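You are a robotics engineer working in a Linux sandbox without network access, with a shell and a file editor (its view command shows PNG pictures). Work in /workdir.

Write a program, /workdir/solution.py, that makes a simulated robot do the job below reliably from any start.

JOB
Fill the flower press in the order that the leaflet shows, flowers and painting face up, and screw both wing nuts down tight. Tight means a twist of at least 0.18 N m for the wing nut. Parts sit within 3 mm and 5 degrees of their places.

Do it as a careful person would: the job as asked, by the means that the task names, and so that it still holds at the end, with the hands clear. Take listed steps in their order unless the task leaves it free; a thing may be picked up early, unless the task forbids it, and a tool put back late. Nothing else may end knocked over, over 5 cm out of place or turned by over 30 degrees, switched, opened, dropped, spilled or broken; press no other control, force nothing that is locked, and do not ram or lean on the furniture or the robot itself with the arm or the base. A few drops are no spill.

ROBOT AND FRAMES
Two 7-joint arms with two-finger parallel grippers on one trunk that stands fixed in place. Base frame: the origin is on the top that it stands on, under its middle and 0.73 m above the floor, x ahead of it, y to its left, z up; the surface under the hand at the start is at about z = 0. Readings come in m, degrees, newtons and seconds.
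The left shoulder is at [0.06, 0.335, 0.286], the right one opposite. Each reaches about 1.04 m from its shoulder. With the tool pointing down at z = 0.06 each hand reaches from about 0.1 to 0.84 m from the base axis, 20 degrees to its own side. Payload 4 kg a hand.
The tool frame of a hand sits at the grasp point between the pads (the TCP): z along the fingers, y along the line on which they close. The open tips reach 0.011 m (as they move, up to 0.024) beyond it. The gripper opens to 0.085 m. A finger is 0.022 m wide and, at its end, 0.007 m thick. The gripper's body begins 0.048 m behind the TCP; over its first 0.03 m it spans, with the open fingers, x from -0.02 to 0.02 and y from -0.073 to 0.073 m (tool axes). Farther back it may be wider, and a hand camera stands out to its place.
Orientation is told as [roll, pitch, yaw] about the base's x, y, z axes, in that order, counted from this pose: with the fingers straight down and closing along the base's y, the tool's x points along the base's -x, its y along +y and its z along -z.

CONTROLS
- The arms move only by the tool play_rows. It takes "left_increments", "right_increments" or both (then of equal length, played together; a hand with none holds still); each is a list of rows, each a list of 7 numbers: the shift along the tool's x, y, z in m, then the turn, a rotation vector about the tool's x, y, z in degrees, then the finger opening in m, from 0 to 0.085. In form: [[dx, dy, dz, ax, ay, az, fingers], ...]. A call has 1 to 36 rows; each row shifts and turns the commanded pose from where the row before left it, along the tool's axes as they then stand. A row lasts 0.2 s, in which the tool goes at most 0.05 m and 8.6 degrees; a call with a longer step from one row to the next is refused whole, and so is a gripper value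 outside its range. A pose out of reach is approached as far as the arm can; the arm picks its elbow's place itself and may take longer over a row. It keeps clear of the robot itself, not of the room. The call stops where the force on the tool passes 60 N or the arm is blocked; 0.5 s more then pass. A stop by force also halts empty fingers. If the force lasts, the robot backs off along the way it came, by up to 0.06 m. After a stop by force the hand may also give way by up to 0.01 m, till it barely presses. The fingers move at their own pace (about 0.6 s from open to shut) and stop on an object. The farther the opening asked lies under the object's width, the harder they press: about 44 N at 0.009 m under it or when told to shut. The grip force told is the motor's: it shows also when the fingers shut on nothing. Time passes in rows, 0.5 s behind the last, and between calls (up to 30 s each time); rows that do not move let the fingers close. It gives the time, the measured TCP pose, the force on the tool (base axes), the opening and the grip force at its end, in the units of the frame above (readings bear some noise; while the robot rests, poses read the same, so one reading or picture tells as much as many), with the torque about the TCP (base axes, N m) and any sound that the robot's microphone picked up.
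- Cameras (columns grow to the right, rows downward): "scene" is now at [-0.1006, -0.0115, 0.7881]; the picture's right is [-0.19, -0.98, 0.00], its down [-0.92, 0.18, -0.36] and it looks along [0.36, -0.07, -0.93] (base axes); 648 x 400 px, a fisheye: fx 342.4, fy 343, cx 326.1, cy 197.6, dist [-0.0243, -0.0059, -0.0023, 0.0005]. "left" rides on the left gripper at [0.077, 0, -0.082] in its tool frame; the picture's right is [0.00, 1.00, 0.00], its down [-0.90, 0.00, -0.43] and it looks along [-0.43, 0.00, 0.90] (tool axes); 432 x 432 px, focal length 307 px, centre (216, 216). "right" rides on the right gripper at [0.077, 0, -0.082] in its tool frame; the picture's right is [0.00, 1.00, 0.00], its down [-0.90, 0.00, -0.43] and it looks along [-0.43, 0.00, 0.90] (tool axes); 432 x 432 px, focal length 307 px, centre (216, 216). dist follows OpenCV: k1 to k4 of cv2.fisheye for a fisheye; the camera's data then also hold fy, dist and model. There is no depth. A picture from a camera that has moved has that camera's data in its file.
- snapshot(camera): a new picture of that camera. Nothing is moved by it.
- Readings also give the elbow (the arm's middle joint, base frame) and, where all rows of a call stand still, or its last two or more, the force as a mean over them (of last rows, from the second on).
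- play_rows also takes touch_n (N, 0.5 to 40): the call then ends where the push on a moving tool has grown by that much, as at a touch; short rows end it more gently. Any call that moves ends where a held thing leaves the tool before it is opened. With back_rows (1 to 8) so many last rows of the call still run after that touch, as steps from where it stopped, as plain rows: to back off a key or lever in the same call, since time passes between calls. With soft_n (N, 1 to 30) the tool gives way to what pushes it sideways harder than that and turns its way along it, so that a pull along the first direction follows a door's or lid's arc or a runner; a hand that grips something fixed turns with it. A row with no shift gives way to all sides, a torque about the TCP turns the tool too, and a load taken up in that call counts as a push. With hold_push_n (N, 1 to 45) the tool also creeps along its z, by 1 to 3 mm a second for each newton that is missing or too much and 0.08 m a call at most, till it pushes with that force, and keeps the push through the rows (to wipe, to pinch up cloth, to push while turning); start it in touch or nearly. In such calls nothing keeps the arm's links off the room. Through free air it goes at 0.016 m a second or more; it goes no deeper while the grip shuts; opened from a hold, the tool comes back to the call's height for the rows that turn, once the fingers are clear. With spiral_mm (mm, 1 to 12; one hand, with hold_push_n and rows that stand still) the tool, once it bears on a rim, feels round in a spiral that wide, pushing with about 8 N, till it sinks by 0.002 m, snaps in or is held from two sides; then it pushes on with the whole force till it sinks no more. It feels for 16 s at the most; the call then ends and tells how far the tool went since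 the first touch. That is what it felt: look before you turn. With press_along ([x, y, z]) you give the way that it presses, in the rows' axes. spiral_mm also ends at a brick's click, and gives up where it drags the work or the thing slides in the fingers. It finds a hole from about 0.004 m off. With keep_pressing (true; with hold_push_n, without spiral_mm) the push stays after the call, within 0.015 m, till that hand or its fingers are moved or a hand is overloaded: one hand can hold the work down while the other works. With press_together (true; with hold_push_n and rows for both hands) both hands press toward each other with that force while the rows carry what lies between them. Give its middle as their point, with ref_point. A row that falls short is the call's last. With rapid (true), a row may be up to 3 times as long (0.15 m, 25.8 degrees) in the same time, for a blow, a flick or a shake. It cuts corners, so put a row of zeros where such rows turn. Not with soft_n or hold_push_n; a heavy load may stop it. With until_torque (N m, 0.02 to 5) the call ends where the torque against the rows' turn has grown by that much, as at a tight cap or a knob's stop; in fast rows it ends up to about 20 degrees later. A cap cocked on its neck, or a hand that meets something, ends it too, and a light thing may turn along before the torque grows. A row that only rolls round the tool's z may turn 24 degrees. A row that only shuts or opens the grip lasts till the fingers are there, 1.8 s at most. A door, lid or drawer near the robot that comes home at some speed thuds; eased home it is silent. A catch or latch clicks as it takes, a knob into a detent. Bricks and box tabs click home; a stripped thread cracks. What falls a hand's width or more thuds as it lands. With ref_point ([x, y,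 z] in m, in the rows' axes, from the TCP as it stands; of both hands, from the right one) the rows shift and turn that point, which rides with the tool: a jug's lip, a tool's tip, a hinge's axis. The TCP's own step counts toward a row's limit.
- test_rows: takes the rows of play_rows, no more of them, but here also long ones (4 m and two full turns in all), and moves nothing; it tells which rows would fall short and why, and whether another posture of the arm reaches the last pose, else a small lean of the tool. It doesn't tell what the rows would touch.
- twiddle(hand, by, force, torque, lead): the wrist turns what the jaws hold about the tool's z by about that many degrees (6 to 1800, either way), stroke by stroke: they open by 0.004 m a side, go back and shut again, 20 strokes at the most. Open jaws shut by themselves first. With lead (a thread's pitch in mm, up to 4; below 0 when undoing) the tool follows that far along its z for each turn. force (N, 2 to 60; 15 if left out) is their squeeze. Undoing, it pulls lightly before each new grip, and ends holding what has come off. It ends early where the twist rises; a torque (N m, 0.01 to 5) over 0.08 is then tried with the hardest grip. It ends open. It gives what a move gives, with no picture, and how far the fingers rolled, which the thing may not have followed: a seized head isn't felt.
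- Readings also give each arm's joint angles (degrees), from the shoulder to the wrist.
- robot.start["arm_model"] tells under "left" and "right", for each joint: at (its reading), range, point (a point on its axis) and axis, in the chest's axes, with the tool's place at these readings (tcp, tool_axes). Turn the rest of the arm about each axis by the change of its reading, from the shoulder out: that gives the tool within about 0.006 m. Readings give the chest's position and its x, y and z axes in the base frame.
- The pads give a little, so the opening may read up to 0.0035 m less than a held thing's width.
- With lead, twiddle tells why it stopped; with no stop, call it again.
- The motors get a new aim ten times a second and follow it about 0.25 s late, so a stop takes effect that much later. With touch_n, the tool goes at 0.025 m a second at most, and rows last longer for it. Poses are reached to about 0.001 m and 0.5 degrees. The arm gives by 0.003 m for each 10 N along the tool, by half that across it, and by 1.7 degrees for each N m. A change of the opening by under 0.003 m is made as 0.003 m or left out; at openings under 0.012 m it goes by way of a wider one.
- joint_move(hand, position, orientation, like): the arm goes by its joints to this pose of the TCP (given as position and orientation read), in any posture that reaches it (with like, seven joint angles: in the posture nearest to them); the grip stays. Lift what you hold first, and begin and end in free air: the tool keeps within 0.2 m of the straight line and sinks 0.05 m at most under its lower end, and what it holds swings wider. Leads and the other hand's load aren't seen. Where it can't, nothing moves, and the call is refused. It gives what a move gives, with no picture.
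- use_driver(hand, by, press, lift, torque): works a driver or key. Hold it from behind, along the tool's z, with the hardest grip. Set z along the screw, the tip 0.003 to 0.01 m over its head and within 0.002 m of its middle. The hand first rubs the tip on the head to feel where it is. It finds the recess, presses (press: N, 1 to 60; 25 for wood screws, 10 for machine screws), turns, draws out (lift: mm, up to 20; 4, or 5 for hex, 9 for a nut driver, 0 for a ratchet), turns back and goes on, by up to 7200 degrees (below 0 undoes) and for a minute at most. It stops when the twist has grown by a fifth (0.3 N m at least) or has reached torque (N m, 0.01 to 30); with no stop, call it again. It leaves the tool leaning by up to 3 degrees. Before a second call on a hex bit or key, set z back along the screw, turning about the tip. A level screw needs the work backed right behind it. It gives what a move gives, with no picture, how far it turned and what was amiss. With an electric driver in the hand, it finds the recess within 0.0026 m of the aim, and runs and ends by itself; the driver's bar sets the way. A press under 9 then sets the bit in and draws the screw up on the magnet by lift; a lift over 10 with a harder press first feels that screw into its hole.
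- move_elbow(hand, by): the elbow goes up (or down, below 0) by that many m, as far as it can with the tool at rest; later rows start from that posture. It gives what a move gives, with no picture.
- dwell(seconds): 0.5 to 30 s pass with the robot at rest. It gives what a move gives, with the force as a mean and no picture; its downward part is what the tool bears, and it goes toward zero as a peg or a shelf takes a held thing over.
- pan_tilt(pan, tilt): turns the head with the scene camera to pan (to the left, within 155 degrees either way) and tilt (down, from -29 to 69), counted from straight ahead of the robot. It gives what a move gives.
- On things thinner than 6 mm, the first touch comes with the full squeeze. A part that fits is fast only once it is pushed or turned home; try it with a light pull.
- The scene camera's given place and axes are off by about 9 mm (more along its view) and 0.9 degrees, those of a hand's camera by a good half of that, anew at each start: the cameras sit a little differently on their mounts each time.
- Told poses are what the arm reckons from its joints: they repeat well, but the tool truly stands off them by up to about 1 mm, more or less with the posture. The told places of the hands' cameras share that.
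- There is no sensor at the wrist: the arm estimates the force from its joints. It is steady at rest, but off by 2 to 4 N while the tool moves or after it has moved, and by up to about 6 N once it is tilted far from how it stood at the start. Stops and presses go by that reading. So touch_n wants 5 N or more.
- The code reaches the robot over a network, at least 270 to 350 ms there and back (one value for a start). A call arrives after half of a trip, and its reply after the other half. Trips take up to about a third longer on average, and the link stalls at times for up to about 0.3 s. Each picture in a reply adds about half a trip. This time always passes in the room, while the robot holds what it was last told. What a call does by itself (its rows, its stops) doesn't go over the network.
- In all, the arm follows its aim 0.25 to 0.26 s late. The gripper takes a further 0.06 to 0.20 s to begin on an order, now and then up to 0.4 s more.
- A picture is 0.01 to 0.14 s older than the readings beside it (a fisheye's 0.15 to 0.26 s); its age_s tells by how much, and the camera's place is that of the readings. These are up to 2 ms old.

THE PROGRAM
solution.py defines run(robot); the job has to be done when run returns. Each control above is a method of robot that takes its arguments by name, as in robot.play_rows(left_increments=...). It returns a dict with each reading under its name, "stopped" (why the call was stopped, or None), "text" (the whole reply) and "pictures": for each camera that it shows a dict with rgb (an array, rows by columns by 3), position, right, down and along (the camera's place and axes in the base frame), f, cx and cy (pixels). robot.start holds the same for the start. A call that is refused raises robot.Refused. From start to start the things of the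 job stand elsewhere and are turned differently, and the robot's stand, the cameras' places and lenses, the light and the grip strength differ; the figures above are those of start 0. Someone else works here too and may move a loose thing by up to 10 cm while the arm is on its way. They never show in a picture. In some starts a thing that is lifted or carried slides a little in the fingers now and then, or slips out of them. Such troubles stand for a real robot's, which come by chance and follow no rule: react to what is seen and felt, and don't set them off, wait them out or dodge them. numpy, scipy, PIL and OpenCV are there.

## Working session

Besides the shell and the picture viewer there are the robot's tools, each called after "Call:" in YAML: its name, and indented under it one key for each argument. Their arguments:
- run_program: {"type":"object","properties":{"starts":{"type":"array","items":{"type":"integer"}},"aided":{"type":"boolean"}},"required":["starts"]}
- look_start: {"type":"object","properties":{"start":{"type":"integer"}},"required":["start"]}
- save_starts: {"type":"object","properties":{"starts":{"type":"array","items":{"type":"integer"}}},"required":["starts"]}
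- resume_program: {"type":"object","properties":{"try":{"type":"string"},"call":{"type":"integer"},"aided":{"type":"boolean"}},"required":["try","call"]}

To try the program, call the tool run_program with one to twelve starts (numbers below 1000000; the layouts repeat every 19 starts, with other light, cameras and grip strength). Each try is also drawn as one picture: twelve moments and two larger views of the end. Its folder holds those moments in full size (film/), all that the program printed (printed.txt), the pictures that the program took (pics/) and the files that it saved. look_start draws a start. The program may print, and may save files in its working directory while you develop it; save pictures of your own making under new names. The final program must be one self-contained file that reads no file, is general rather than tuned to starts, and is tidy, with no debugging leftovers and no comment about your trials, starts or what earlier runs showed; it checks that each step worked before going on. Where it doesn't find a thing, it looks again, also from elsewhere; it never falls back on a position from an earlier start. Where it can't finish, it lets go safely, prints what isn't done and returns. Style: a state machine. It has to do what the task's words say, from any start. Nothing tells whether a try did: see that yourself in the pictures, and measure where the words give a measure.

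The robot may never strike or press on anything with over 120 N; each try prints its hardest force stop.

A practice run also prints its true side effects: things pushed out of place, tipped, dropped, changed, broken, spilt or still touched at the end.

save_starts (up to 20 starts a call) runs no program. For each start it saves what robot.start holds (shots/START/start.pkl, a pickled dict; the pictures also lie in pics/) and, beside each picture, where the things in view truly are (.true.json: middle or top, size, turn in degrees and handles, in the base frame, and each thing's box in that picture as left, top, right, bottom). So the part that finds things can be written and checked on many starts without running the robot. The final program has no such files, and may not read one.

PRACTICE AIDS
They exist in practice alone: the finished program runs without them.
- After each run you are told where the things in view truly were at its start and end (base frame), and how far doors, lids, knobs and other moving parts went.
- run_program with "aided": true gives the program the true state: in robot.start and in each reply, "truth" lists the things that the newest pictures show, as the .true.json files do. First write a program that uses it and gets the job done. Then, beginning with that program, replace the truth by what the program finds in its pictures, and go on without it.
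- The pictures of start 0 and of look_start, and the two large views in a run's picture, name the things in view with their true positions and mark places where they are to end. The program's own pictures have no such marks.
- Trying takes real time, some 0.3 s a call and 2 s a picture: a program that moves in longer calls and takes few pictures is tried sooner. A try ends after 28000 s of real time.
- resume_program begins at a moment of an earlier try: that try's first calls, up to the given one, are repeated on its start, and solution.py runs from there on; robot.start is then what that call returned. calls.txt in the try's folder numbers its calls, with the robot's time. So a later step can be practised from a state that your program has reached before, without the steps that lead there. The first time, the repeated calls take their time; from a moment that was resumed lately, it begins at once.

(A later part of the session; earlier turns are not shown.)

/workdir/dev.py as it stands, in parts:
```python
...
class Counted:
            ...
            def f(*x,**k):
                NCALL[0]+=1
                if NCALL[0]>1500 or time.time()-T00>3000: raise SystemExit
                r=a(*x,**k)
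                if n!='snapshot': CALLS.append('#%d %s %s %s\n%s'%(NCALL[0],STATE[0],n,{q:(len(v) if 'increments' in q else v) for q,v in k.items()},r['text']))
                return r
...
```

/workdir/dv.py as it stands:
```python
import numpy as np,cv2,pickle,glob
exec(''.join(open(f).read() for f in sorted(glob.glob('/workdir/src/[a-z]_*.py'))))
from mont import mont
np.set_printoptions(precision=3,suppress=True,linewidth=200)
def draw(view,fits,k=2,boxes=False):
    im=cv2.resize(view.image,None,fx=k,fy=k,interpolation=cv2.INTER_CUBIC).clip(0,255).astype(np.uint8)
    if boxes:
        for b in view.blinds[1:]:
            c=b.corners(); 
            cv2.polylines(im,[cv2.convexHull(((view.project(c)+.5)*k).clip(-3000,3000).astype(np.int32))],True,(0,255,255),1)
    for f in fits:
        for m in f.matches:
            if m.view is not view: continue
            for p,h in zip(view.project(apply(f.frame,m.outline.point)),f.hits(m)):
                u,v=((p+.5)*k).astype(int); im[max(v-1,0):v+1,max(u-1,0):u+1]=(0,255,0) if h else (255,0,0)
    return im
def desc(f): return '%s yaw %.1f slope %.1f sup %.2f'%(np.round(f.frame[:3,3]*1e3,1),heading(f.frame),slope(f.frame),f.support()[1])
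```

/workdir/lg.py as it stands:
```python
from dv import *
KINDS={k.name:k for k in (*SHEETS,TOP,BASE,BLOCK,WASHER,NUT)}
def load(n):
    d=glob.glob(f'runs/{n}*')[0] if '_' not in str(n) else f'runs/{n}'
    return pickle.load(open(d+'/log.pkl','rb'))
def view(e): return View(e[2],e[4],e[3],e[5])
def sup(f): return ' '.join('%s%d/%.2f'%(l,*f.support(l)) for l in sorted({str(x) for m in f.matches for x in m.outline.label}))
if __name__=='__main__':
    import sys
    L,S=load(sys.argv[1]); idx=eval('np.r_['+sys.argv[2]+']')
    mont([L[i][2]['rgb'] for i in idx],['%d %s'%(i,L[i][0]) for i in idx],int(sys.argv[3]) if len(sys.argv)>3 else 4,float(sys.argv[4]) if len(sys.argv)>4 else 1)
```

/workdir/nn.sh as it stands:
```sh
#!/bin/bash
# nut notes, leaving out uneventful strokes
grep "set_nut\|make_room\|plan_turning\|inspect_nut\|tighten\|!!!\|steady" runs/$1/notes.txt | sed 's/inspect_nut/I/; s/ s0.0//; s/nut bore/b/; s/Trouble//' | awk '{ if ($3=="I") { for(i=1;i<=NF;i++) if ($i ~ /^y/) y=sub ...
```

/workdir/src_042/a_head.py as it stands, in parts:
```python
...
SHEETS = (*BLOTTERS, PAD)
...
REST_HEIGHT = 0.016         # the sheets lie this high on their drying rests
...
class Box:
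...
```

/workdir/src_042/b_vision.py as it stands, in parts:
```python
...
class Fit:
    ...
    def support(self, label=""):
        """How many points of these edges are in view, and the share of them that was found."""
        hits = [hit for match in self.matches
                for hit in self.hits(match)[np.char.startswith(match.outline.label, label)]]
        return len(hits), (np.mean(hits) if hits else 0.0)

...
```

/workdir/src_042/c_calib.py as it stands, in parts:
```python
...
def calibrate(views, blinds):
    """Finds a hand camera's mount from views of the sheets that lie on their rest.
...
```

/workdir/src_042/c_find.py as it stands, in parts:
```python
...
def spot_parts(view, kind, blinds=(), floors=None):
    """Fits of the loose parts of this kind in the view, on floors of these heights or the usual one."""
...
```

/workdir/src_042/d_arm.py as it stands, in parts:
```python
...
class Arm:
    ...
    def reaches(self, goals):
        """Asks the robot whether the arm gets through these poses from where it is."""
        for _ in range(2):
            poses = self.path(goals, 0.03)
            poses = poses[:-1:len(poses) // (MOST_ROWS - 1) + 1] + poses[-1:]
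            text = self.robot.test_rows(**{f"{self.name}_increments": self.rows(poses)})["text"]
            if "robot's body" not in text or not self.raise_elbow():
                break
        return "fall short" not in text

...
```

Call:
run_program:
  starts: [39,41,42,54,43,45,52,56]

```text
start 39: the program ran to its end; ended at 1673 s after 849 calls; force stops 0; side effects: none; picture: runs/043_start39/film.png
truly, at the start (base frame, m): flower press base middle [0.209, 0.277, 0.034], turned -157.0 degrees; daisy blotter middle [0.26, 0.472, 0.018], turned 14.0 degrees; corrugated pad middle [0.241, 0.071, 0.018], turned -18.0 degrees; corrugated pad middle [0.216, -0.005, 0.018], turned -18.0 degrees; pansy blotter middle [0.28, 0.395, 0.018], turned 14.0 degrees; corrugated pad middle [0.192, -0.081, 0.018], turned -18.0 degrees; poppy blotter middle [0.24, 0.55, 0.018], turned 14.0 degrees; corrugated pad middle [0.168, -0.157, 0.018], turned -18.0 degrees; painted top board middle [0.426, 0.205, 0.006], turned 98.0 degrees; steel washer middle [0.451, 0.398, 0.022], turned 88.0 degrees; steel washer middle [0.44, -0.032, 0.022], turned 67.0 degrees; wing nut middle [0.454, 0.458, 0.03], turned 88.0 degrees; wing nut middle [0.417, -0.088, 0.03], turned 67.0 degrees; peg block middle [0.453, 0.428, 0.013], turned -92.0 degrees; peg block middle [0.428, -0.06, 0.013], turned -113.0 degrees; drying rest middle [0.25, 0.511, 0.008], turned -76.0 degrees
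truly, at the end (base frame, m): flower press base middle [0.247, 0.28, 0.034], turned 156.0 degrees; corrugated pad middle [0.248, 0.281, 0.035], turned -24.0 degrees; corrugated pad middle [0.248, 0.281, 0.028], turned -25.0 degrees; corrugated pad middle [0.248, 0.28, 0.021], turned -24.0 degrees; painted top board middle [0.247, 0.28, 0.049], turned -23.0 degrees; steel washer middle [0.303, 0.255, 0.056], turned 4.0 degrees; steel washer middle [0.19, 0.305, 0.056], turned 127.0 degrees; wing nut middle [0.303, 0.254, 0.066], turned 62.0 degrees; wing nut middle [0.19, 0.305, 0.066], turned 170.0 degrees; picture card middle [0.348, -0.6, 0.055], turned -90.0 degrees; picture card middle [0.398, -0.6, 0.055], turned -90.0 degrees; picture card middle [0.348, -0.52, 0.055], turned -90.0 degrees; picture card middle [0.398, -0.52, 0.055], turned -90.0 degrees; card rack middle [0.373, -0.56, 0.015], turned -90.0 degrees; spindle knob middle [0.263, -0.54, 0.012], turned 90.0 degrees; zoetrope foot middle [0.313, -0.75, 0.041], turned -90.0 degrees
The press is filled and both wing nuts are tight.

start 41: the program ran to its end; ended at 1655 s after 844 calls; force stops 0; side effects: none; picture: runs/043_start41/film.png
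truly, at the start (base frame, m): flower press base middle [0.2, 0.195, 0.034], turned 128.0 degrees; daisy blotter middle [0.266, 0.425, 0.018], turned -7.0 degrees; corrugated pad middle [0.268, -0.032, 0.018], turned -15.0 degrees; fern blotter middle [0.285, 0.584, 0.018], turned -7.0 degrees; corrugated pad middle [0.247, -0.11, 0.018], turned -15.0 degrees; pansy blotter middle [0.256, 0.345, 0.018], turned -7.0 degrees; corrugated pad middle [0.226, -0.187, 0.018], turned -15.0 degrees; poppy blotter middle [0.275, 0.504, 0.018], turned -7.0 degrees; corrugated pad middle [0.206, -0.264, 0.018], turned -15.0 degrees; painted top board middle [0.382, 0.15, 0.006], turned -48.0 degrees; steel washer middle [0.424, 0.371, 0.022], turned 100.0 degrees; steel washer middle [0.422, -0.027, 0.022], turned 106.0 degrees; wing nut middle [0.413, 0.43, 0.03], turned 100.0 degrees; wing nut middle [0.439, -0.085, 0.03], turned 106.0 degrees; peg block middle [0.419, 0.4, 0.013], turned -80.0 degrees; peg block middle [0.43, -0.056, 0.013], turned -74.0 degrees
truly, at the end (base frame, m): flower press base middle [0.15, 0.192, 0.034], turned 48.0 degrees; daisy blotter middle [0.151, 0.192, 0.017], turned -132.0 degrees; fern blotter middle [0.151, 0.192, 0.024], turned -132.0 degrees; corrugated pad middle [0.151, 0.192, 0.021], turned 48.0 degrees; pansy blotter middle [0.151, 0.191, 0.031], turned -132.0 degrees; corrugated pad middle [0.151, 0.192, 0.028], turned -132.0 degrees; corrugated pad middle [0.151, 0.192, 0.035], turned -132.0 degrees; painted top board middle [0.151, 0.192, 0.049], turned -131.0 degrees; steel washer middle [0.109, 0.146, 0.056], turned -40.0 degrees; wing nut middle [0.109, 0.145, 0.065], turned 14.0 degrees; picture card middle [0.348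, -0.65, 0.055], turned -90.0 degrees; picture card middle [0.298, -0.65, 0.055], turned -90.0 degrees; picture card middle [0.348, -0.57, 0.055], turned -90.0 degrees; picture card middle [0.298, -0.57, 0.055], turned -90.0 degrees; card rack middle [0.323, -0.61, 0.015], turned -90.0 degrees; spindle knob middle [0.213, -0.59, 0.012], turned 90.0 degrees
The press is filled and both wing nuts are tight.

start 42: the program ran to its end; ended at 230 s after 106 calls; force stops 0; side effects: none; picture: runs/043_start42/film.png
truly, at the start (base frame, m): flower press base middle [0.238, 0.146, 0.034], turned 109.0 degrees; daisy blotter middle [0.279, 0.384, 0.018], turned 23.0 degrees; corrugated pad middle [0.332, -0.018, 0.018], turned -18.0 degrees; fern blotter middle [0.217, 0.531, 0.018], turned 23.0 degrees; corrugated pad middle [0.308, -0.094, 0.018], turned -18.0 degrees; pansy blotter middle [0.31, 0.31, 0.018], turned 23.0 degrees; corrugated pad middle [0.283, -0.17, 0.018], turned -18.0 degrees; poppy blotter middle [0.248, 0.458, 0.018], turned 23.0 degrees; corrugated pad middle [0.258, -0.246, 0.018], turned -18.0 degrees; painted top board middle [0.394, 0.094, 0.006], turned 170.0 degrees; steel washer middle [0.438, 0.406, 0.022], turned 116.0 degrees; steel washer middle [0.489, 0.01, 0.022], turned 97.0 degrees; wing nut middle [0.412, 0.46, 0.03], turned 116.0 degrees; wing nut middle [0.497, -0.05, 0.03], turned 97.0 degrees; peg block middle [0.493, -0.02, 0.013], turned -83.0 degrees; drying rest middle [0.295, -0.132, 0.008], turned -108.0 degrees
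truly, at the end (base frame, m): flower press base middle [0.238, 0.146, 0.034], turned 109.0 degrees; daisy blotter middle [0.279, 0.384, 0.018], turned 23.0 degrees; corrugated pad middle [0.332, -0.018, 0.018], turned -18.0 degrees; fern blotter middle [0.217, 0.531, 0.018], turned 23.0 degrees; corrugated pad middle [0.308, -0.094, 0.018], turned -18.0 degrees; pansy blotter middle [0.31, 0.31, 0.018], turned 23.0 degrees; corrugated pad middle [0.283, -0.17, 0.018], turned -18.0 degrees; poppy blotter middle [0.248, 0.458, 0.018], turned 23.0 degrees; corrugated pad middle [0.258, -0.246, 0.018], turned -18.0 degrees; painted top board middle [0.394, 0.094, 0.006], turned 170.0 degrees; picture card middle [0.348, -0.65, 0.055], turned -90.0 degrees; picture card middle [0.348, -0.57, 0.055], turned -90.0 degrees; picture card middle [0.398, -0.65, 0.055], turned -90.0 degrees; picture card middle [0.398, -0.57, 0.055], turned -90.0 degrees; card rack middle [0.373, -0.61, 0.015], turned -90.0 degrees; spindle knob middle [0.263, -0.59, 0.012], turned 90.0 degrees
calibrate_cameras: the left camera's views don't agree
calibrate_cameras: the left camera's views don't agree
calibrate_cameras: the left camera's views don't agree
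calibrate_cameras: the left camera's views don't agree
calibrate_cameras: the left camera's views don't agree
calibrate_cameras: the left camera's views don't agree
calibrate_cameras: the left camera's views don't agree
Not done: daisy blotter, corrugated pad, fern blotter, corrugated pad, pansy blotter, corrugated pad, poppy blotter, corrugated pad, top board, washer, washer, wing nut, wing nut

start 54: the program ran to its end; ended at 1716 s after 866 calls; force stops 0; side effects: none; picture: runs/043_start54/film.png
truly, at the start (base frame, m): flower press base middle [0.21, 0.244, 0.034], turned -157.0 degrees; daisy blotter middle [0.233, 0.438, 0.018], turned 3.0 degrees; corrugated pad middle [0.145, -0.016, 0.018], turned 25.0 degrees; fern blotter middle [0.224, 0.598, 0.018], turned 3.0 degrees; corrugated pad middle [0.179, -0.089, 0.018], turned 25.0 degrees; pansy blotter middle [0.238, 0.358, 0.018], turned 3.0 degrees; corrugated pad middle [0.213, -0.161, 0.018], turned 25.0 degrees; poppy blotter middle [0.229, 0.518, 0.018], turned 3.0 degrees; corrugated pad middle [0.247, -0.234, 0.018], turned 25.0 degrees; painted top board middle [0.401, 0.163, 0.006], turned 104.0 degrees; steel washer middle [0.4, 0.405, 0.022], turned 52.0 degrees; steel washer middle [0.467, 0.008, 0.022], turned 68.0 degrees; wing nut middle [0.437, 0.452, 0.03], turned 52.0 degrees; wing nut middle [0.445, -0.048, 0.03], turned 68.0 degrees; peg block middle [0.418, 0.429, 0.013], turned -128.0 degrees; peg block middle [0.456, -0.02, 0.013], turned -112.0 degrees
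truly, at the end (base frame, m): flower press base middle [0.23, 0.266, 0.034], turned 138.0 degrees; daisy blotter middle [0.23, 0.266, 0.017], turned -42.0 degrees; fern blotter middle [0.23, 0.266, 0.024], turned -42.0 degrees; pansy blotter middle [0.229, 0.265, 0.031], turned -42.0 degrees; corrugated pad middle [0.23, 0.266, 0.021], turned 138.0 degrees; painted top board middle [0.23, 0.267, 0.049], turned -41.0 degrees; steel washer middle [0.275, 0.224, 0.056], turned -43.0 degrees; steel washer middle [0.183, 0.307, 0.056], turned 78.0 degrees; wing nut middle [0.276, 0.224, 0.065], turned -4.0 degrees; wing nut middle [0.184, 0.308, 0.065], turned 160.0 degrees; picture card middle [0.348, -0.65, 0.055], turned -90.0 degrees; picture card middle [0.348, -0.57, 0.055], turned -90.0 degrees; picture card middle [0.398, -0.65, 0.055], turned -90.0 degrees; picture card middle [0.398, -0.57, 0.055], turned -90.0 degrees; card rack middle [0.373, -0.61, 0.015], turned -90.0 degrees; spindle knob middle [0.263, -0.59, 0.012], turned 90.0 degrees
The press is filled and both wing nuts are tight.

start 43: the program ran to its end; ended at 1650 s after 854 calls; force stops 0; side effects: none; picture: runs/043_start43/film.png
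truly, at the start (base frame, m): flower press base middle [0.196, 0.06, 0.034], turned 161.0 degrees; daisy blotter middle [0.302, 0.257, 0.018], turned 22.0 degrees; corrugated pad middle [0.315, -0.158, 0.018], turned -5.0 degrees; fern blotter middle [0.243, 0.406, 0.018], turned 22.0 degrees; corrugated pad middle [0.308, -0.238, 0.018], turned -5.0 degrees; pansy blotter middle [0.332, 0.183, 0.018], turned 22.0 degrees; corrugated pad middle [0.302, -0.318, 0.018], turned -5.0 degrees; poppy blotter middle [0.273, 0.332, 0.018], turned 22.0 degrees; corrugated pad middle [0.295, -0.397, 0.018], turned -5.0 degrees; painted top board middle [0.393, -0.009, 0.006], turned -172.0 degrees; steel washer middle [0.472, 0.108, 0.022], turned 87.0 degrees; steel washer middle [0.46, -0.141, 0.022], turned 88.0 degrees; wing nut middle [0.476, 0.168, 0.03], turned 87.0 degrees; wing nut middle [0.457, -0.201, 0.03], turned 88.0 degrees; drying rest middle [0.288, 0.294, 0.008], turned -68.0 degrees; peg block middle [0.474, 0.138, 0.013], turned -93.0 degrees
truly, at the end (base frame, m): flower press base middle [0.206, 0.066, 0.034], turned 128.0 degrees; painted top board middle [0.207, 0.066, 0.049], turned -51.0 degrees; steel washer middle [0.244, 0.018, 0.056], turned 34.0 degrees; steel washer middle [0.167, 0.115, 0.056], turned 89.0 degrees; wing nut middle [0.244, 0.018, 0.065], turned 167.0 degrees; wing nut middle [0.168, 0.115, 0.065], turned -116.0 degrees; picture card middle [0.348, -0.72, 0.055], turned -90.0 degrees; picture card middle [0.398, -0.72, 0.055], turned -90.0 degrees; rim ring middle [0.363, -0.575, 0.007], turned -90.0 degrees; picture card middle [0.348, -0.8, 0.055], turned -90.0 degrees; picture card middle [0.398, -0.8, 0.055],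 turned -90.0 degrees; spindle knob middle [0.263, -0.74, 0.012], turned 90.0 degrees; card rack middle [0.373, -0.76, 0.015], turned -90.0 degrees; teal painting smock middle [0.499, 0.883, 0.024], its own corners (two of the hem, then the upper outer ends) [[0.512, 0.979, 0.005], [0.587, 0.797, 0.003], [0.523, 0.84, 0.008], [0.444, 0.877, 0.003]], the middle of its top edge [0.565, 0.907, 0.001], 20% lying open; zoetrope foot middle [0.313, -0.95, 0.041], turned -90.0 degrees; drying rest middle [0.288, 0.294, 0.008], turned -68.0 degrees
thread: the washer has met a bolt's tip
The press is filled and both wing nuts are tight.

start 45: the program ran to its end; ended at 1643 s after 854 calls; force stops 0; side effects: none; picture: runs/043_start45/film.png
truly, at the start (base frame, m): flower press base middle [0.238, 0.062, 0.034], turned -108.0 degrees; daisy blotter middle [0.281, 0.291, 0.018], turned -11.0 degrees; corrugated pad middle [0.183, -0.121, 0.018], turned 8.0 degrees; fern blotter middle [0.31, 0.449, 0.018], turned -11.0 degrees; corrugated pad middle [0.193, -0.2, 0.018], turned 8.0 degrees; pansy blotter middle [0.266, 0.213, 0.018], turned -11.0 degrees; corrugated pad middle [0.204, -0.28, 0.018], turned 8.0 degrees; poppy blotter middle [0.295, 0.37, 0.018], turned -11.0 degrees; corrugated pad middle [0.215, -0.359, 0.018], turned 8.0 degrees; painted top board middle [0.406, 0.024, 0.006], turned -75.0 degrees; steel washer middle [0.428, 0.159, 0.022], turned 81.0 degrees; steel washer middle [0.449, -0.119, 0.022], turned 90.0 degrees; wing nut middle [0.436, 0.218, 0.03], turned 81.0 degrees; wing nut middle [0.449, -0.179, 0.03], turned 90.0 degrees; leaflet middle [0.617, 0.005, 0.133], turned -96.0 degrees; peg block middle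 [0.449, -0.149, 0.013], turned -90.0 degrees
truly, at the end (base frame, m): flower press base middle [0.235, 0.067, 0.034], turned -120.0 degrees; daisy blotter middle [0.236, 0.067, 0.017], turned -121.0 degrees; fern blotter middle [0.235, 0.067, 0.024], turned -121.0 degrees; corrugated pad middle [0.235, 0.066, 0.035], turned 60.0 degrees; corrugated pad middle [0.235, 0.068, 0.028], turned -120.0 degrees; corrugated pad middle [0.235, 0.067, 0.021], turned 59.0 degrees; painted top board middle [0.235, 0.067, 0.049], turned -119.0 degrees; steel washer middle [0.204, 0.013, 0.056], turned 29.0 degrees; steel washer middle [0.265, 0.121, 0.056], turned 113.0 degrees; wing nut middle [0.203, 0.013, 0.065], turned 158.0 degrees; wing nut middle [0.266, 0.12, 0.065], turned -94.0 degrees; picture card middle [0.348, -0.72, 0.055], turned -90.0 degrees; picture card middle [0.398, -0.72, 0.055], turned -90.0 degrees; rim ring middle [0.363, -0.575, 0.007], turned -90.0 degrees; picture card middle [0.348, -0.8, 0.055], turned -90.0 degrees; spindle knob middle [0.263, -0.74, 0.012], turned 90.0 degrees
The press is filled and both wing nuts are tight.

start 52: the program ran to its end; ended at 241 s after 106 calls; force stops 0; side effects: none; picture: runs/043_start52/film.png
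truly, at the start (base frame, m): flower press base middle [0.177, -0.181, 0.034], turned 170.0 degrees; daisy blotter middle [0.203, 0.093, 0.018], turned -22.0 degrees; corrugated pad middle [0.307, -0.349, 0.018], turned -4.0 degrees; fern blotter middle [0.262, 0.241, 0.018], turned -22.0 degrees; corrugated pad middle [0.301, -0.428, 0.018], turned -4.0 degrees; pansy blotter middle [0.173, 0.019, 0.018], turned -22.0 degrees; corrugated pad middle [0.295, -0.508, 0.018], turned -4.0 degrees; poppy blotter middle [0.232, 0.167, 0.018], turned -22.0 degrees; corrugated pad middle [0.289, -0.588, 0.018], turned -4.0 degrees; painted top board middle [0.417, -0.126, 0.006], turned -14.0 degrees; steel washer middle [0.492, 0.02, 0.022], turned 64.0 degrees; steel washer middle [0.446, -0.248, 0.022], turned 91.0 degrees; wing nut middle [0.518, 0.074, 0.03], turned 64.0 degrees; wing nut middle [0.447, -0.308, 0.03], turned 91.0 degrees; peg block middle [0.505, 0.047, 0.013], turned -116.0 degrees; drying rest middle [0.298, -0.468, 0.008], turned -94.0 degrees
truly, at the end (base frame, m): flower press base middle [0.177, -0.181, 0.034], turned 170.0 degrees; daisy blotter middle [0.203, 0.093, 0.018], turned -22.0 degrees; corrugated pad middle [0.307, -0.349, 0.018], turned -4.0 degrees; fern blotter middle [0.262, 0.241, 0.018], turned -22.0 degrees; corrugated pad middle [0.301, -0.428, 0.018], turned -4.0 degrees; pansy blotter middle [0.173, 0.019, 0.018], turned -22.0 degrees; corrugated pad middle [0.295, -0.508, 0.018], turned -4.0 degrees; poppy blotter middle [0.232, 0.167, 0.018], turned -22.0 degrees; corrugated pad middle [0.289, -0.588, 0.018], turned -4.0 degrees; painted top board middle [0.417, -0.126, 0.006], turned -14.0 degrees; teal painting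 smock middle [0.499, 0.683, 0.024], its own corners (two of the hem, then the upper outer ends) [[0.512, 0.779, 0.005], [0.587, 0.597, 0.003], [0.523, 0.64, 0.008], [0.444, 0.678, 0.003]], the middle of its top edge [0.564, 0.707, 0.001], 20% lying open; rim ring middle [0.363, -0.775, 0.007], turned -90.0 degrees; drying rest middle [0.298, -0.468, 0.008], turned -94.0 degrees; picture card middle [0.348, -0.92, 0.055], turned -90.0 degrees; picture card middle [0.398, -0.92, 0.055], turned -90.0 degrees; spindle knob middle [0.263, -0.94, 0.012], turned 90.0 degrees
calibrate_cameras: the left camera's views don't agree
calibrate_cameras: the left camera's views don't agree
calibrate_cameras: the left camera's views don't agree
calibrate_cameras: the left camera's views don't agree
calibrate_cameras: the left camera's views don't agree
calibrate_cameras: the left camera's views don't agree
calibrate_cameras: the left camera's views don't agree
Not done: daisy blotter, corrugated pad, fern blotter, corrugated pad, pansy blotter, corrugated pad, poppy blotter, corrugated pad, top board, washer, washer, wing nut, wing nut

start 56: the program ran to its end; ended at 1737 s after 841 calls; force stops 0; side effects: none; picture: runs/043_start56/film.png
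truly, at the start (base frame, m): flower press base middle [0.264, 0.305, 0.034], turned -131.0 degrees; daisy blotter middle [0.26, 0.546, 0.018], turned 13.0 degrees; corrugated pad middle [0.155, 0.117, 0.018], turned 11.0 degrees; fern blotter middle [0.223, 0.701, 0.018], turned 13.0 degrees; corrugated pad middle [0.17, 0.039, 0.018], turned 11.0 degrees; pansy blotter middle [0.279, 0.468, 0.018], turned 13.0 degrees; corrugated pad middle [0.186, -0.04, 0.018], turned 11.0 degrees; poppy blotter middle [0.242, 0.624, 0.018], turned 13.0 degrees; corrugated pad middle [0.201, -0.118, 0.018], turned 11.0 degrees; painted top board middle [0.399, 0.308, 0.006], turned 84.0 degrees; steel washer middle [0.427, 0.437, 0.022], turned 105.0 degrees; steel washer middle [0.343, -0.004, 0.022], turned 71.0 degrees; wing nut middle [0.411, 0.495, 0.03], turned 105.0 degrees; wing nut middle [0.323, -0.06, 0.03], turned 71.0 degrees; peg block middle [0.333, -0.032, 0.013], turned -109.0 degrees; peg block middle [0.419, 0.466, 0.013], turned -75.0 degrees
truly, at the end (base frame, m): flower press base middle [0.245, 0.298, 0.034], turned -150.0 degrees; daisy blotter middle [0.245, 0.297, 0.017], turned 30.0 degrees; fern blotter middle [0.244, 0.296, 0.024], turned 30.0 degrees; corrugated pad middle [0.244, 0.297, 0.021], turned -150.0 degrees; painted top board middle [0.244, 0.297, 0.049], turned 31.0 degrees; steel washer middle [0.191, 0.266, 0.056], turned 0.0 degrees; steel washer middle [0.298, 0.328, 0.056], turned 31.0 degrees; wing nut middle [0.191, 0.267, 0.065], turned 26.0 degrees; wing nut middle [0.299, 0.328, 0.065], turned -113.0 degrees; picture card middle [0.348, -0.55, 0.055], turned -90.0 degrees; picture card middle [0.298, -0.55, 0.055],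 turned -90.0 degrees; picture card middle [0.348, -0.47, 0.055], turned -90.0 degrees; picture card middle [0.298, -0.47, 0.055], turned -90.0 degrees; drying rest middle [0.251, 0.585, 0.008], turned -77.0 degrees; zoetrope foot middle [0.263, -0.7, 0.041], turned -90.0 degrees; card rack middle [0.323, -0.51, 0.015], turned -90.0 degrees
The press is filled and both wing nuts are tight.
```

```bash
cd /workdir; for r in 39 41 54 43 45 56; do echo == $r; ./nn.sh 043_start$r 170 | grep -v "set_nut\|plan_turning"; done
```

```text
== 39
133 c52 make_room [14:16] [243.7 249.   16.9] y23.0 s0.1
684 c389 I [112:114] [243.5 248.6  16. ] y23.5 gap 6.5
696 c394 steady_press [114:114] [  0.34   0.23   0.06 160.   -20.    25.  ]
720 c405 I [114:116] [243.5 248.6  16. ] y23.7 gap 6.3
1030 c548 tighten [138:138] idle -0.00 0:.07 10:-.07 20:-.08 20:.08 20:-.03 20:.04 20:-.04 20:.09 20:.15 20:.15 10:.20 -6:.04 w0.0029
1041 c554 I [138:140] [243.8 245.8  16. ] y17.9 gap 0.3
1066 c568 tighten [140:140] idle -0.00 0:.07 10:.04 20:.15 20:.06 20:-.02 20:.05 20:-.05 20:.01 20:.37 10:.44 10:.85 -6:.59 w0.0099
1150 c610 I [150:152] [243.5 246.   16. ] y17.2 gap 6.5
1150 c610 steady_press [152:152] NO STOP
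1176 c621 I [152:154] [243.7 245.5  16. ] y16.9 gap 6.2
1487 c764 tighten [176:176] idle -0.06 0:-.02 10:-.11 20:-.11 20:-.15 20:-.01 20:-.08 20:-.07 20:.05 20:.15 20:.17 17:.39 -6:-.09 w0.0055
1499 c770 I [176:178] [244.5 251.9  16. ] y10.6 gap 0.2
1513 c778 tighten [178:178] idle -0.06 0:-.06 10:-.05 20:.45 10:.55 10:.61 -6:-.07 w0.0055
1522 c785 I [178:180] [248. 281.  16.] y-17.5 gap 0.1
!!! RECHECK
1554 c794 I [180:182] [249.2 282.6  16. ] y-17.5 gap -0.1
1568 c799 steady_press [182:182] [  0.31   0.21   0.06 120.   -20.    25.  ]
1581 c805 tighten [182:182] idle -0.06 0:.29 10:.55 10:.46 -6:.36 w0.0084
1590 c811 I [182:184] [247.8 279.6  16. ] y-21.6 gap -0.2
!!! RECHECK
1618 c821 I [184:186] [247.6 278.1  16. ] y-21.6 gap 0.1
1627 c826 steady_press [186:186] [  0.19   0.36   0.05 100.    50.     0.  ]
1648 c838 tighten [186:186] idle -0.06 0:.10 10:.10 20:.03 20:-.11 20:-.01 20:.06 20:.44 10:.43 10:.64 -6:.58 w0.0087
1658 c844 I [186:188] [247.1 278.7  16. ] y-23.6 gap -0.3
== 41
112 c48 make_room [14:16] [223.6 168.9  17. ] y-52.2 s0.1
679 c390 I [113:115] [224.1 169.3  16. ] y-52.2 gap 6.5
679 c390 steady_press [115:115] NO STOP
706 c402 I [115:117] [223.7 170.   16. ] y-52.3 gap 6.3
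782 c435 I [121:123] [221.2 170.   16. ] y-54.2 gap 4.8
934 c501 I [133:135] [216.7 170.8  16. ] y-58.5 gap 1.8
1025 c548 tighten [139:139] idle 0.13 0:.08 10:.19 20:.22 20:.18 20:.20 20:.19 20:.24 20:.37 10:.30 10:.37 10:.39 10:.35 10:.42 -6:.08 w0.0051
1039 c555 I [139:141] [209.1 175.1  16. ] y-66.8 gap 0.3
1054 c563 tighten [141:141] idle 0.13 0:.13 10:.26 20:.43 10:.46 10:.49 -6:.08 w0.0051
1063 c570 I [141:143] [172.  176.7  16. ] y-100.3 gap 0.2
1142 c606 I [152:154] [171.8 176.9  16. ] y-100.4 gap 6.5
1152 c611 steady_press [154:154] [ 0.24  0.25  0.05 60.   50.   -0.  ]
1176 c622 I [154:156] [171.4 177.3  16. ] y-100.3 gap 6.3
1493 c766 tighten [178:178] idle 0.14 0:.21 10:.17 20:.16 20:.07 20:.13 20:.15 20:.20 20:.29 20:.34 10:.47 10:.39 10:.24 -6:-.08 w0.0032
1531 c786 tighten [180:180] idle 0.14 0:.06 10:.12 20:.21 20:.11 20:.34 10:.28 10:.21 20:.23 20:.11 20:.20 20:.79 -6:.70 w0.0056
1543 c793 I [180:182] [170.5 179.5  16. ] y-105.5 gap -0.1
!!! RECHECK
1568 c802 I [182:184] [170.2 179.8  16. ] y-105.7 gap 0.2
1568 c802 steady_press [184:184] NO STOP
1582 c809 tighten [184:184] idle 0.14 0:.14 10:.47 10:.47 10:.49 -6:.12 w0.0051
1593 c816 I [184:186] [150.1 191.3  16. ] y-126.7 gap 0.1
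!!! RECHECK
1610 c822 I [186:188] [149.5 191.8  16. ] y-126.5 gap -0.1
1620 c827 steady_press [188:188] [ 0.24  0.23  0.06 39.8  50.1  -0.4 ]
1628 c832 tighten [188:188] idle 0.14 0:.50 10:.88 -6:.73 w0.0048
1638 c839 I [188:190] [150.5 192.4  16. ] y-131.8 gap -0.2
== 54
113 c48 make_room [14:16] [215.9 219.2  16.1] y22.9 s0.2
673 c381 I [111:113] [215.9 220.1  16. ] y23.1 gap 6.5
686 c386 steady_press [113:113] [  0.31   0.2    0.06 160.3  -20.    25.  ]
710 c397 I [113:115] [215.7 220.   16. ] y22.6 gap 6.3
1025 c541 tighten [137:137] idle 0.22 0:.09 10:.13 20:.31 20:.41 10:.24 10:.13 20:.29 20:.18 20:.20 20:.15 20:.32 11:.42 -6:-.20 w0.0031
1064 c562 tighten [139:139] idle 0.22 0:.13 10:.51 10:.20 10:.22 20:.12 20:.04 20:.12 20:.26 20:.29 20:.15 20:.25 10:.99 -6:.53 w0.0031
1077 c569 I [139:141] [216.6 219.1  16. ] y13.1 gap -0.2
1154 c610 I [152:154] [215.7 219.   16. ] y13.8 gap 6.5
1171 c617 steady_press [154:154] [  0.12   0.24   0.06 120.     0.   -35.  ]
1195 c628 I [154:156] [216.6 218.7  16. ] y13.8 gap 6.3
1511 c771 tighten [178:178] idle 0.17 0:.15 10:.10 20:.24 20:.23 20:.17 20:.06 20:.12 20:.13 20:.26 20:.33 10:.24 -6:-.17 w0.0031
1523 c777 I [178:180] [217.2 217.2  16. ] y15.5 gap 0.3
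1547 c790 tighten [180:180] idle 0.17 0:.11 10:.19 20:.20 20:.19 20:.12 20:.23 20:.04 20:.07 20:.16 20:1.07 -6:.88 w0.0053
1560 c797 I [180:182] [217.  218.7  16. ] y9.2 gap -0.2
!!! RECHECK
1604 c811 I [182:184] [217.4 219.6  16. ] y9.5 gap -0.2
1615 c816 steady_press [184:184] [  0.31   0.18   0.06 140.   -20.    25.  ]
1624 c821 tighten [184:184] idle 0.17 0:.26 10:.99 -6:.91 w0.0036
1633 c828 I [184:186] [217.7 216.3  16. ] y2.8 gap -0.2
!!! RECHECK
1657 c837 I [186:188] [218.  215.1  16. ] y2.9 gap -0.2
1657 c837 steady_press [188:188] NO STOP
1674 c844 tighten [188:188] idle 0.17 0:.30 10:.37 10:.25 8:.51 -6:-.36 w0.0036
1687 c851 I [188:190] [225.2 249.8  16. ] y-26.0 gap -0.3
1698 c857 tighten [190:190] idle 0.17 0:.41 10:.69 10:.69 -6:.19 w0.0053
1707 c864 I [190:192] [229.  264.6  16. ] y-41.3 gap -0.3
== 43
!!! thread: ("the washer has met a bolt's tip")
650 c385 I [115:117] [195.2  59.4  16. ] y-19.6 gap 6.5
662 c390 steady_press [117:117] [  0.26  -0.02   0.05 -60.    50.     0.  ]
686 c401 I [117:119] [196.   58.5  16. ] y-19.6 gap 6.1
1014 c551 I [141:143] [192.3  55.5  16. ] y-22.2 gap 0.1
1028 c559 tighten [143:143] idle 0.12 0:.10 10:.24 20:.21 20:.06 20:.76 -6:.50 w0.0036
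1101 c600 I [154:156] [192.4  55.5  16. ] y-22.5 gap 6.5
1101 c600 steady_press [156:156] NO STOP
1129 c611 I [156:158] [192.7  55.4  16. ] y-22.6 gap 6.3
1451 c759 tighten [180:180] idle 0.12 0:.20 10:.31 10:.23 10:.29 20:.24 20:.32 10:.07 10:.15 20:.19 20:.17 20:.36 10:.33 10:.39 10:.60 -6:.14 w0.0048
1479 c774 tighten [182:182] idle 0.12 0:.16 10:.32 10:.39 10:.42 10:.61 -6:.10 w0.0055
1489 c781 I [182:184] [209.2  66.8  16. ] y-43.6 gap 0.2
!!! RECHECK
1508 c787 I [184:186] [209.4  68.   16. ] y-43.4 gap -0.1
1519 c792 steady_press [186:186] [  0.24  -0.03   0.05 -60.    50.     0.  ]
1529 c797 tighten [186:186] idle 0.12 0:.34 10:.83 -6:.74 w0.0043
1540 c803 I [186:188] [208.7  65.4  16. ] y-47.8 gap -0.1
!!! RECHECK
1573 c814 I [188:190] [208.3  67.5  16. ] y-48.0 gap 0.2
1584 c819 steady_press [190:190] [ 0.2   0.16  0.05 40.   50.    0.  ]
1626 c842 tighten [192:192] idle 0.12 0:.25 10:.24 20:1.04 -6:.79 w0.0077
1636 c849 I [192:194] [206.2  68.1  16. ] y-51.5 gap -0.3
== 45
626 c370 I [108:110] [237.2  62.3  16. ] y-107.4 gap 6.5
640 c376 steady_press [110:110] [  0.16   0.     0.06  20.   -32.     0.  ]
664 c387 I [110:112] [236.7  62.1  16. ] y-107.4 gap 6.1
970 c531 tighten [134:134] idle 0.08 0:.19 10:.14 20:.16 20:.14 20:.22 20:.22 20:.34 10:.11 10:.15 20:.13 20:.11 10:.25 -6:-.08 w0.0029
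981 c537 I [134:136] [234.2  64.4  16. ] y-108.3 gap 0.1
998 c547 tighten [136:136] idle 0.08 0:.03 10:.11 20:.16 20:.02 20:.08 20:.63 10:.55 -6:.50 w0.0065
1073 c587 I [145:147] [233.9  64.2  16. ] y-109.2 gap 6.5
1084 c592 steady_press [147:147] [ 0.31  0.13  0.05 40.   50.    0.  ]
1108 c603 I [147:149] [234.   64.4  16. ] y-109.1 gap 6.4
1464 c772 I [173:175] [235.5  65.9  16. ] y-112.2 gap -0.1
1478 c780 tighten [175:175] idle 0.01 0:-.11 10:-.05 20:.38 10:.53 10:.73 -6:.56 w0.0115
!!! RECHECK
1519 c798 I [177:179] [235.4  66.6  16. ] y-113.3 gap -0.1
1536 c807 steady_press [179:179] [  0.16   0.01   0.06  80.   -20.   -25.  ]
1548 c813 tighten [179:179] idle 0.01 0:.44 10:.56 10:.71 -6:.78 w0.0085
1559 c820 I [179:181] [233.6  66.1  16. ] y-116.7 gap -0.2
!!! RECHECK
1600 c832 I [181:183] [232.8  67.3  16. ] y-117.0 gap -0.2
1610 c837 steady_press [183:183] [ 0.32  0.12  0.05 40.   50.    0.  ]
1620 c843 tighten [183:183] idle 0.01 0:.27 10:.48 10:.55 -6:.36 w0.0088
1628 c849 I [183:185] [234.3  67.5  16. ] y-119.2 gap -0.3
== 56
680 c371 I [106:108] [262.8 306.3  16. ] y49.5 gap 6.5
692 c376 steady_press [108:108] [  0.36   0.33   0.06 180.   -20.    25.  ]
717 c387 I [108:110] [262.8 306.2  16. ] y49.1 gap 6.3
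1037 c530 tighten [132:132] idle 0.02 0:-.01 10:.01 20:-.07 20:-.01 20:-.01 20:-.06 20:-.10 20:.06 20:.11 20:.23 10:.45 -6:-.33 w0.0032
1073 c549 tighten [134:134] idle 0.02 0:-.05 10:.03 20:.01 20:-.02 20:.00 20:.06 20:.02 20:.07 20:.17 20:.91 -6:.74 w0.0048
1086 c556 I [134:136] [262.4 304.5  16. ] y40.5 gap -0.2
1156 c591 I [144:146] [262.6 304.4  16. ] y40.5 gap 6.5
1172 c597 steady_press [146:146] [   0.17    0.29    0.06 -200.      0.    -35.  ]
1197 c608 I [146:148] [259.3 302.9  16. ] y40.6 gap 6.3
1521 c752 tighten [170:170] idle 0.04 0:.13 10:.07 20:-.03 20:.10 20:.15 20:.18 20:.08 20:.06 20:.15 20:.03 11:.25 -6:-.09 w0.0032
1532 c758 I [170:172] [247.8 296.8  16. ] y48.0 gap 0.3
1560 c773 tighten [172:172] idle 0.04 0:.13 10:.21 10:.14 10:.11 20:.11 20:.07 20:.12 20:.30 10:-.02 10:.14 20:.16 20:1.18 -6:.87 w0.0064
1572 c780 I [172:174] [245.9 297.3  16. ] y41.1 gap -0.2
!!! RECHECK
1609 c791 I [174:176] [243.4 299.2  16. ] y41.5 gap -0.2
1621 c796 steady_press [176:176] [  0.34   0.32   0.06 160.   -20.    25.  ]
1633 c801 tighten [176:176] idle 0.04 0:.29 10:1.13 -6:.81 w0.0038
1646 c808 I [176:178] [243.9 297.5  16. ] y35.8 gap -0.2
!!! RECHECK
1679 c819 I [178:180] [246.7 296.6  16. ] y35.9 gap -0.2
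1693 c824 steady_press [180:180] [   0.15    0.29    0.06 -200.      0.    -35.  ]
1705 c829 tighten [180:180] idle 0.04 0:.41 10:1.05 -6:.71 w0.0045
1720 c836 I [180:182] [245.4 297.4  16. ] y29.8 gap -0.2
```

```bash
cd /workdir; python lg.py 043_start42 0:6 3 1; cp v/m.png v/a.png; python lg.py 043_start52 0:6 3 1; python - <<'E'
import cv2,numpy as np
cv2.imwrite('v/m.png',np.vstack([cv2.imread('v/a.png'),cv2.imread('v/m.png')]))
E
```

```text
(no output)
```

View /workdir/v/m.png

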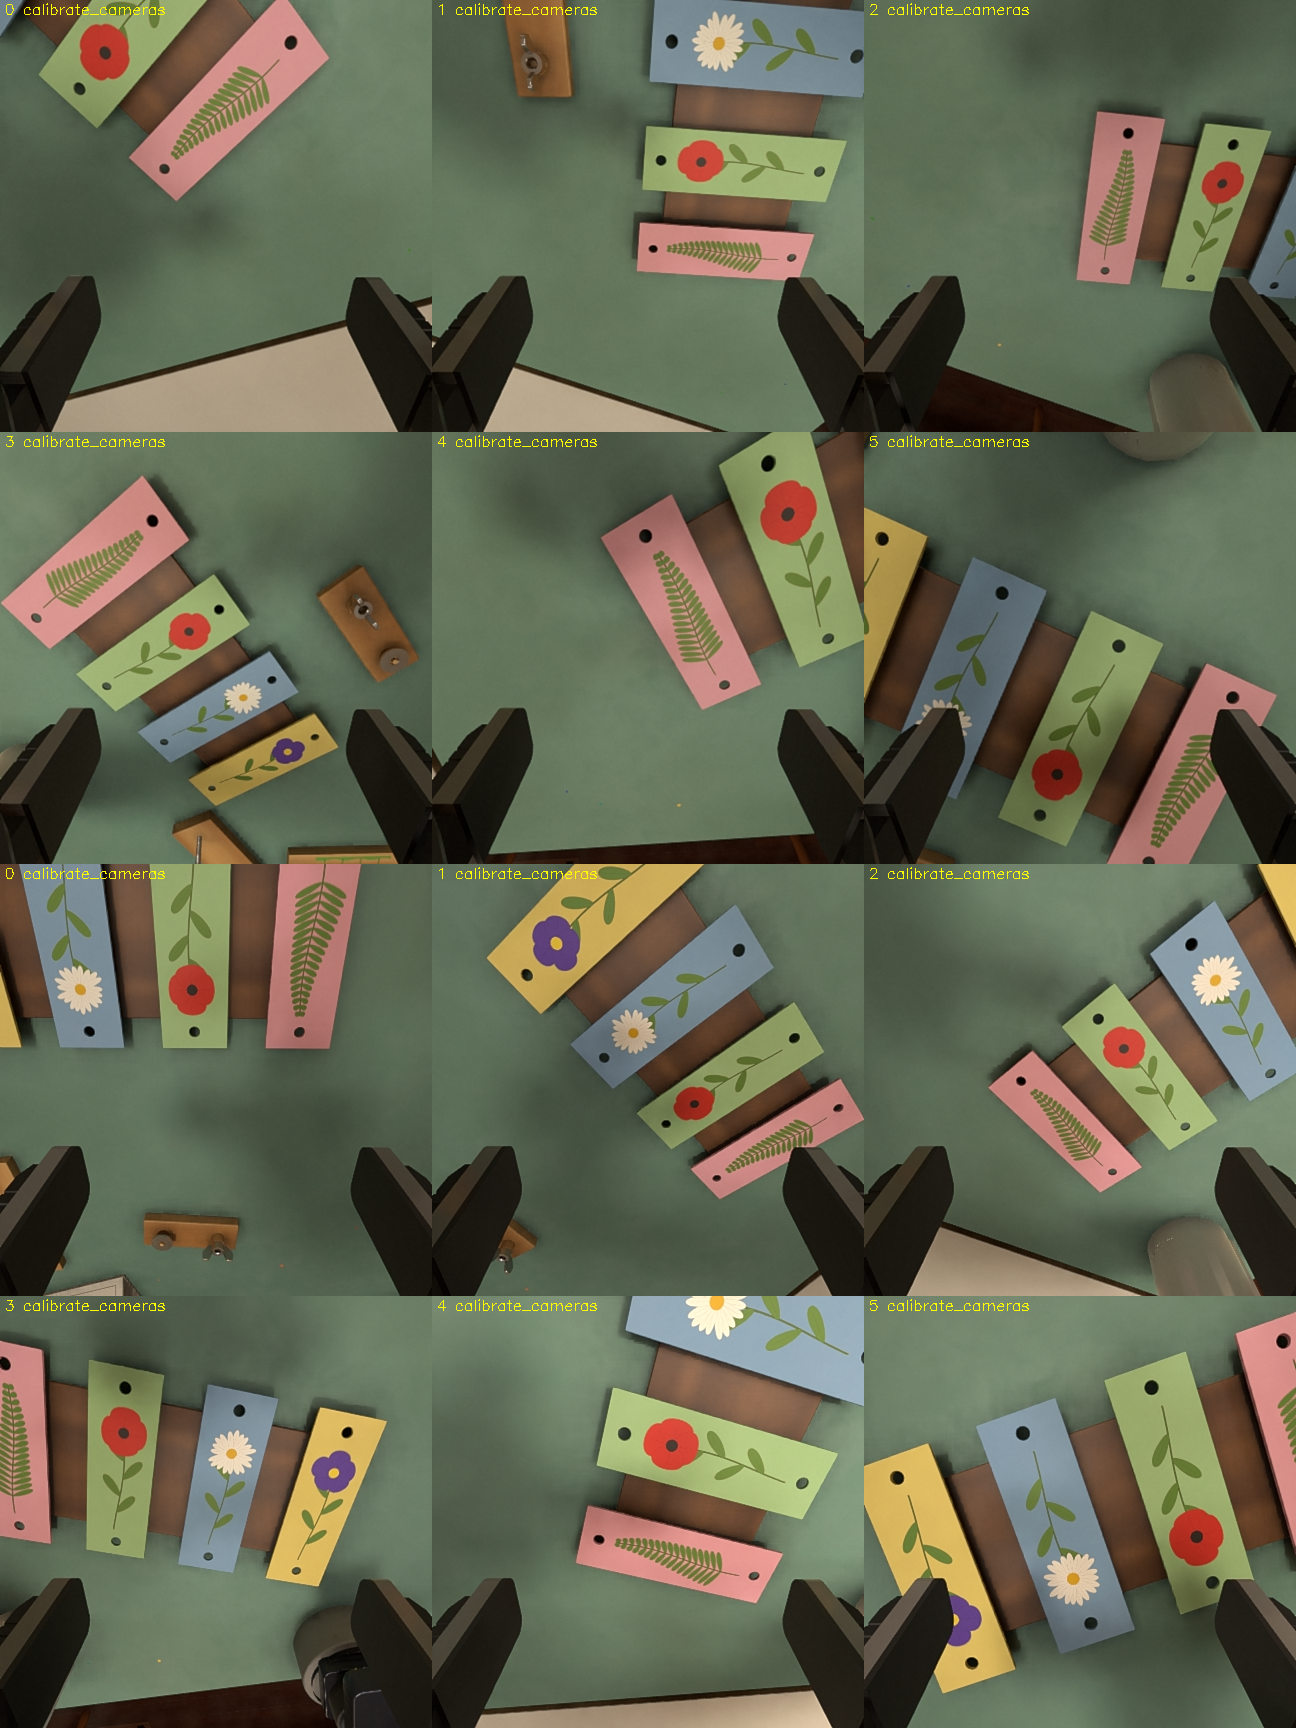

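```bash
cd /workdir; cat > t42.py <<'E'
from lg import *
import sys
for run in sys.argv[1:]:
    L,S=load(run); lf=S[1][2]['leaflet']; bl=[Box(lf,(-0.01,-0.22,-0.2),(0.31,0.22,0.004))]
    V=[view(e) for e in L[:6]]
    for v in V:
        print(np.round(v.table,2),[(k.name[:3],np.round(f.frame[:3,3]*1e3).tolist(),round(f.support()[1],2)) for k in SHEETS for f in spot_parts(v,k,bl,[REST_HEIGHT])])
    _a=adjust_mount
    import dv
    def adj(*a):
        r=_a(*a); print('n',len(a[2]),'mount',r[0][:3]*1e3,np.degrees(r[0][3:6]),r[0][6],'miss',r[2]); return r
    dv.adjust_mount=adj
    print(calibrate(V,bl) is not None); dv.adjust_mount=_a
E
python t42.py 043_start42 043_start52 043_start41
```

```text
[-0.16 -0.23  4.78] []
[-0.16 -0.24  4.8 ] [('dai', [280.0, 376.0, 29.0], np.float64(1.0))]
[-0.15 -0.23  4.74] [('fer', [226.0, 533.0, 29.0], np.float64(1.0))]
[-0.16 -0.23  4.74] [('dai', [285.0, 391.0, 28.0], np.float64(1.0)), ('fer', [223.0, 539.0, 27.0], np.float64(1.0))]
[-0.15 -0.23  4.81] [('fer', [225.0, 528.0, 29.0], np.float64(1.0))]
[-0.16 -0.21  4.66] []
False
[-0.15 -0.22  4.67] [('dai', [194.0, 97.0, 34.0], np.float64(1.0)), ('fer', [254.0, 246.0, 33.0], np.float64(1.0)), ('pop', [224.0, 172.0, 33.0], np.float64(1.0))]
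[-0.15 -0.22  4.66] [('pan', [164.0, 15.0, 34.0], np.float64(1.0))]
[-0.14 -0.22  4.71] []
[-0.14 -0.21  4.82] []
[-0.14 -0.22  4.82] []
[-0.14 -0.21  4.88] []
False
[-0.13 -0.21  4.91] [('fer', [286.0, 583.0, 28.0], np.float64(1.0))]
[-0.13 -0.21  4.87] [('dai', [266.0, 426.0, 26.0], np.float64(1.0)), ('fer', [287.0, 584.0, 28.0], np.float64(0.99))]
[-0.12 -0.21  4.9 ] [('dai', [264.0, 427.0, 26.0], np.float64(1.0)), ('fer', [284.0, 586.0, 27.0], np.float64(1.0)), ('pop', [274.0, 507.0, 27.0], np.float64(1.0))]
[-0.13 -0.2   4.67] [('fer', [283.0, 586.0, 28.0], np.float64(1.0)), ('pan', [253.0, 348.0, 28.0], np.float64(0.99)), ('cor', [369.0, 174.0, 26.0], np.float64(0.86))]
[-0.12 -0.21  4.93] [('dai', [263.0, 425.0, 23.0], np.float64(0.99)), ('fer', [285.0, 585.0, 27.0], np.float64(1.0))]
[-0.13 -0.19  4.88] [('pan', [257.0, 347.0, 28.0], np.float64(1.0))]
n 11 mount [-1.291 -2.125  7.83 ] [ 0.182  0.697 -0.194] 0.00034094129708334164 miss 0.11081498888178909
n 11 mount [-1.321 -2.158  7.841] [ 0.176  0.703 -0.193] 0.00029946716976674996 miss 0.10854765301310686
True
```

```bash
cd /workdir; for r in 39 43 54 56 45; do echo == $r; grep -A12 "steady_press" runs/043_start$r/replies.txt | grep "^#.*steady\|fall short\|out of reach\|stopped" | cut -c1-210 | grep -v "^#.*play_rows" | paste -sd' ' | sed 's/#/\n#/g; s/steady_press test_rows//g; s/_increments//g' | cut -c1-190; done
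```

```text
== 39

#390  {'left': 20} 
#394  {'right': 27} 
#795  {'left': 20} 
#799  {'right': 27} 
#822  {'left': 14} 
#826  {'right': 27}
== 43

#386  {'right': 23} 
#390  {'left': 27} 
#788  {'right': 23} 
#792  {'left': 27} 
#815  {'left': 19} 
#819  {'right': 27}
== 54

#382  {'left': 20} 
#386  {'right': 27} 
#611  {'right': 22} right hand would fall short: row 20, 21, 22 (row 20: the arm would meet the other arm; short by 0.049 m and 0.0 degrees; no clear posture reaches the last pose from here;
#612  {'right': 20} 
#617  {'left': 27} 
#812  {'left': 20} 
#816  {'right': 27}
== 56

#372  {'left': 22} 
#376  {'right': 27} 
#592  {'right': 17} 
#597  {'left': 27} 
#792  {'left': 20} 
#796  {'right': 27} 
#820  {'right': 17} 
#824  {'left': 27}
== 45

#371  {'right': 20} right hand would fall short: row 9, 10, 11, 12, 13, 14, 15, 16, 17, 18, 19, 20 (row 9: joint 4 at its end (1 is at the shoulder); short by 0.069 m and 0.0 degrees; anothe
#372  {'right': 18} 
#376  {'left': 27} 
#588  {'left': 20} 
#592  {'right': 27} 
#799  {'right': 20} right hand would fall short: row 10, 11, 12, 13, 14, 15, 16, 17, 18, 19, 20 (row 10: joint 4 at its end (1 is at the shoulder); short by 0.046 m and 0.0 degrees; no clear
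#800  {'right': 18} right hand would fall short: row 16, 17, 18 (row 16: the arm would meet the robot's body; short by 0.022 m and 3.0 degrees; no clear posture reaches the last pose from he
#801  {'right': 20} 
#807  {'left': 27} 
#833  {'left': 20} 
#837  {'right': 27}
```

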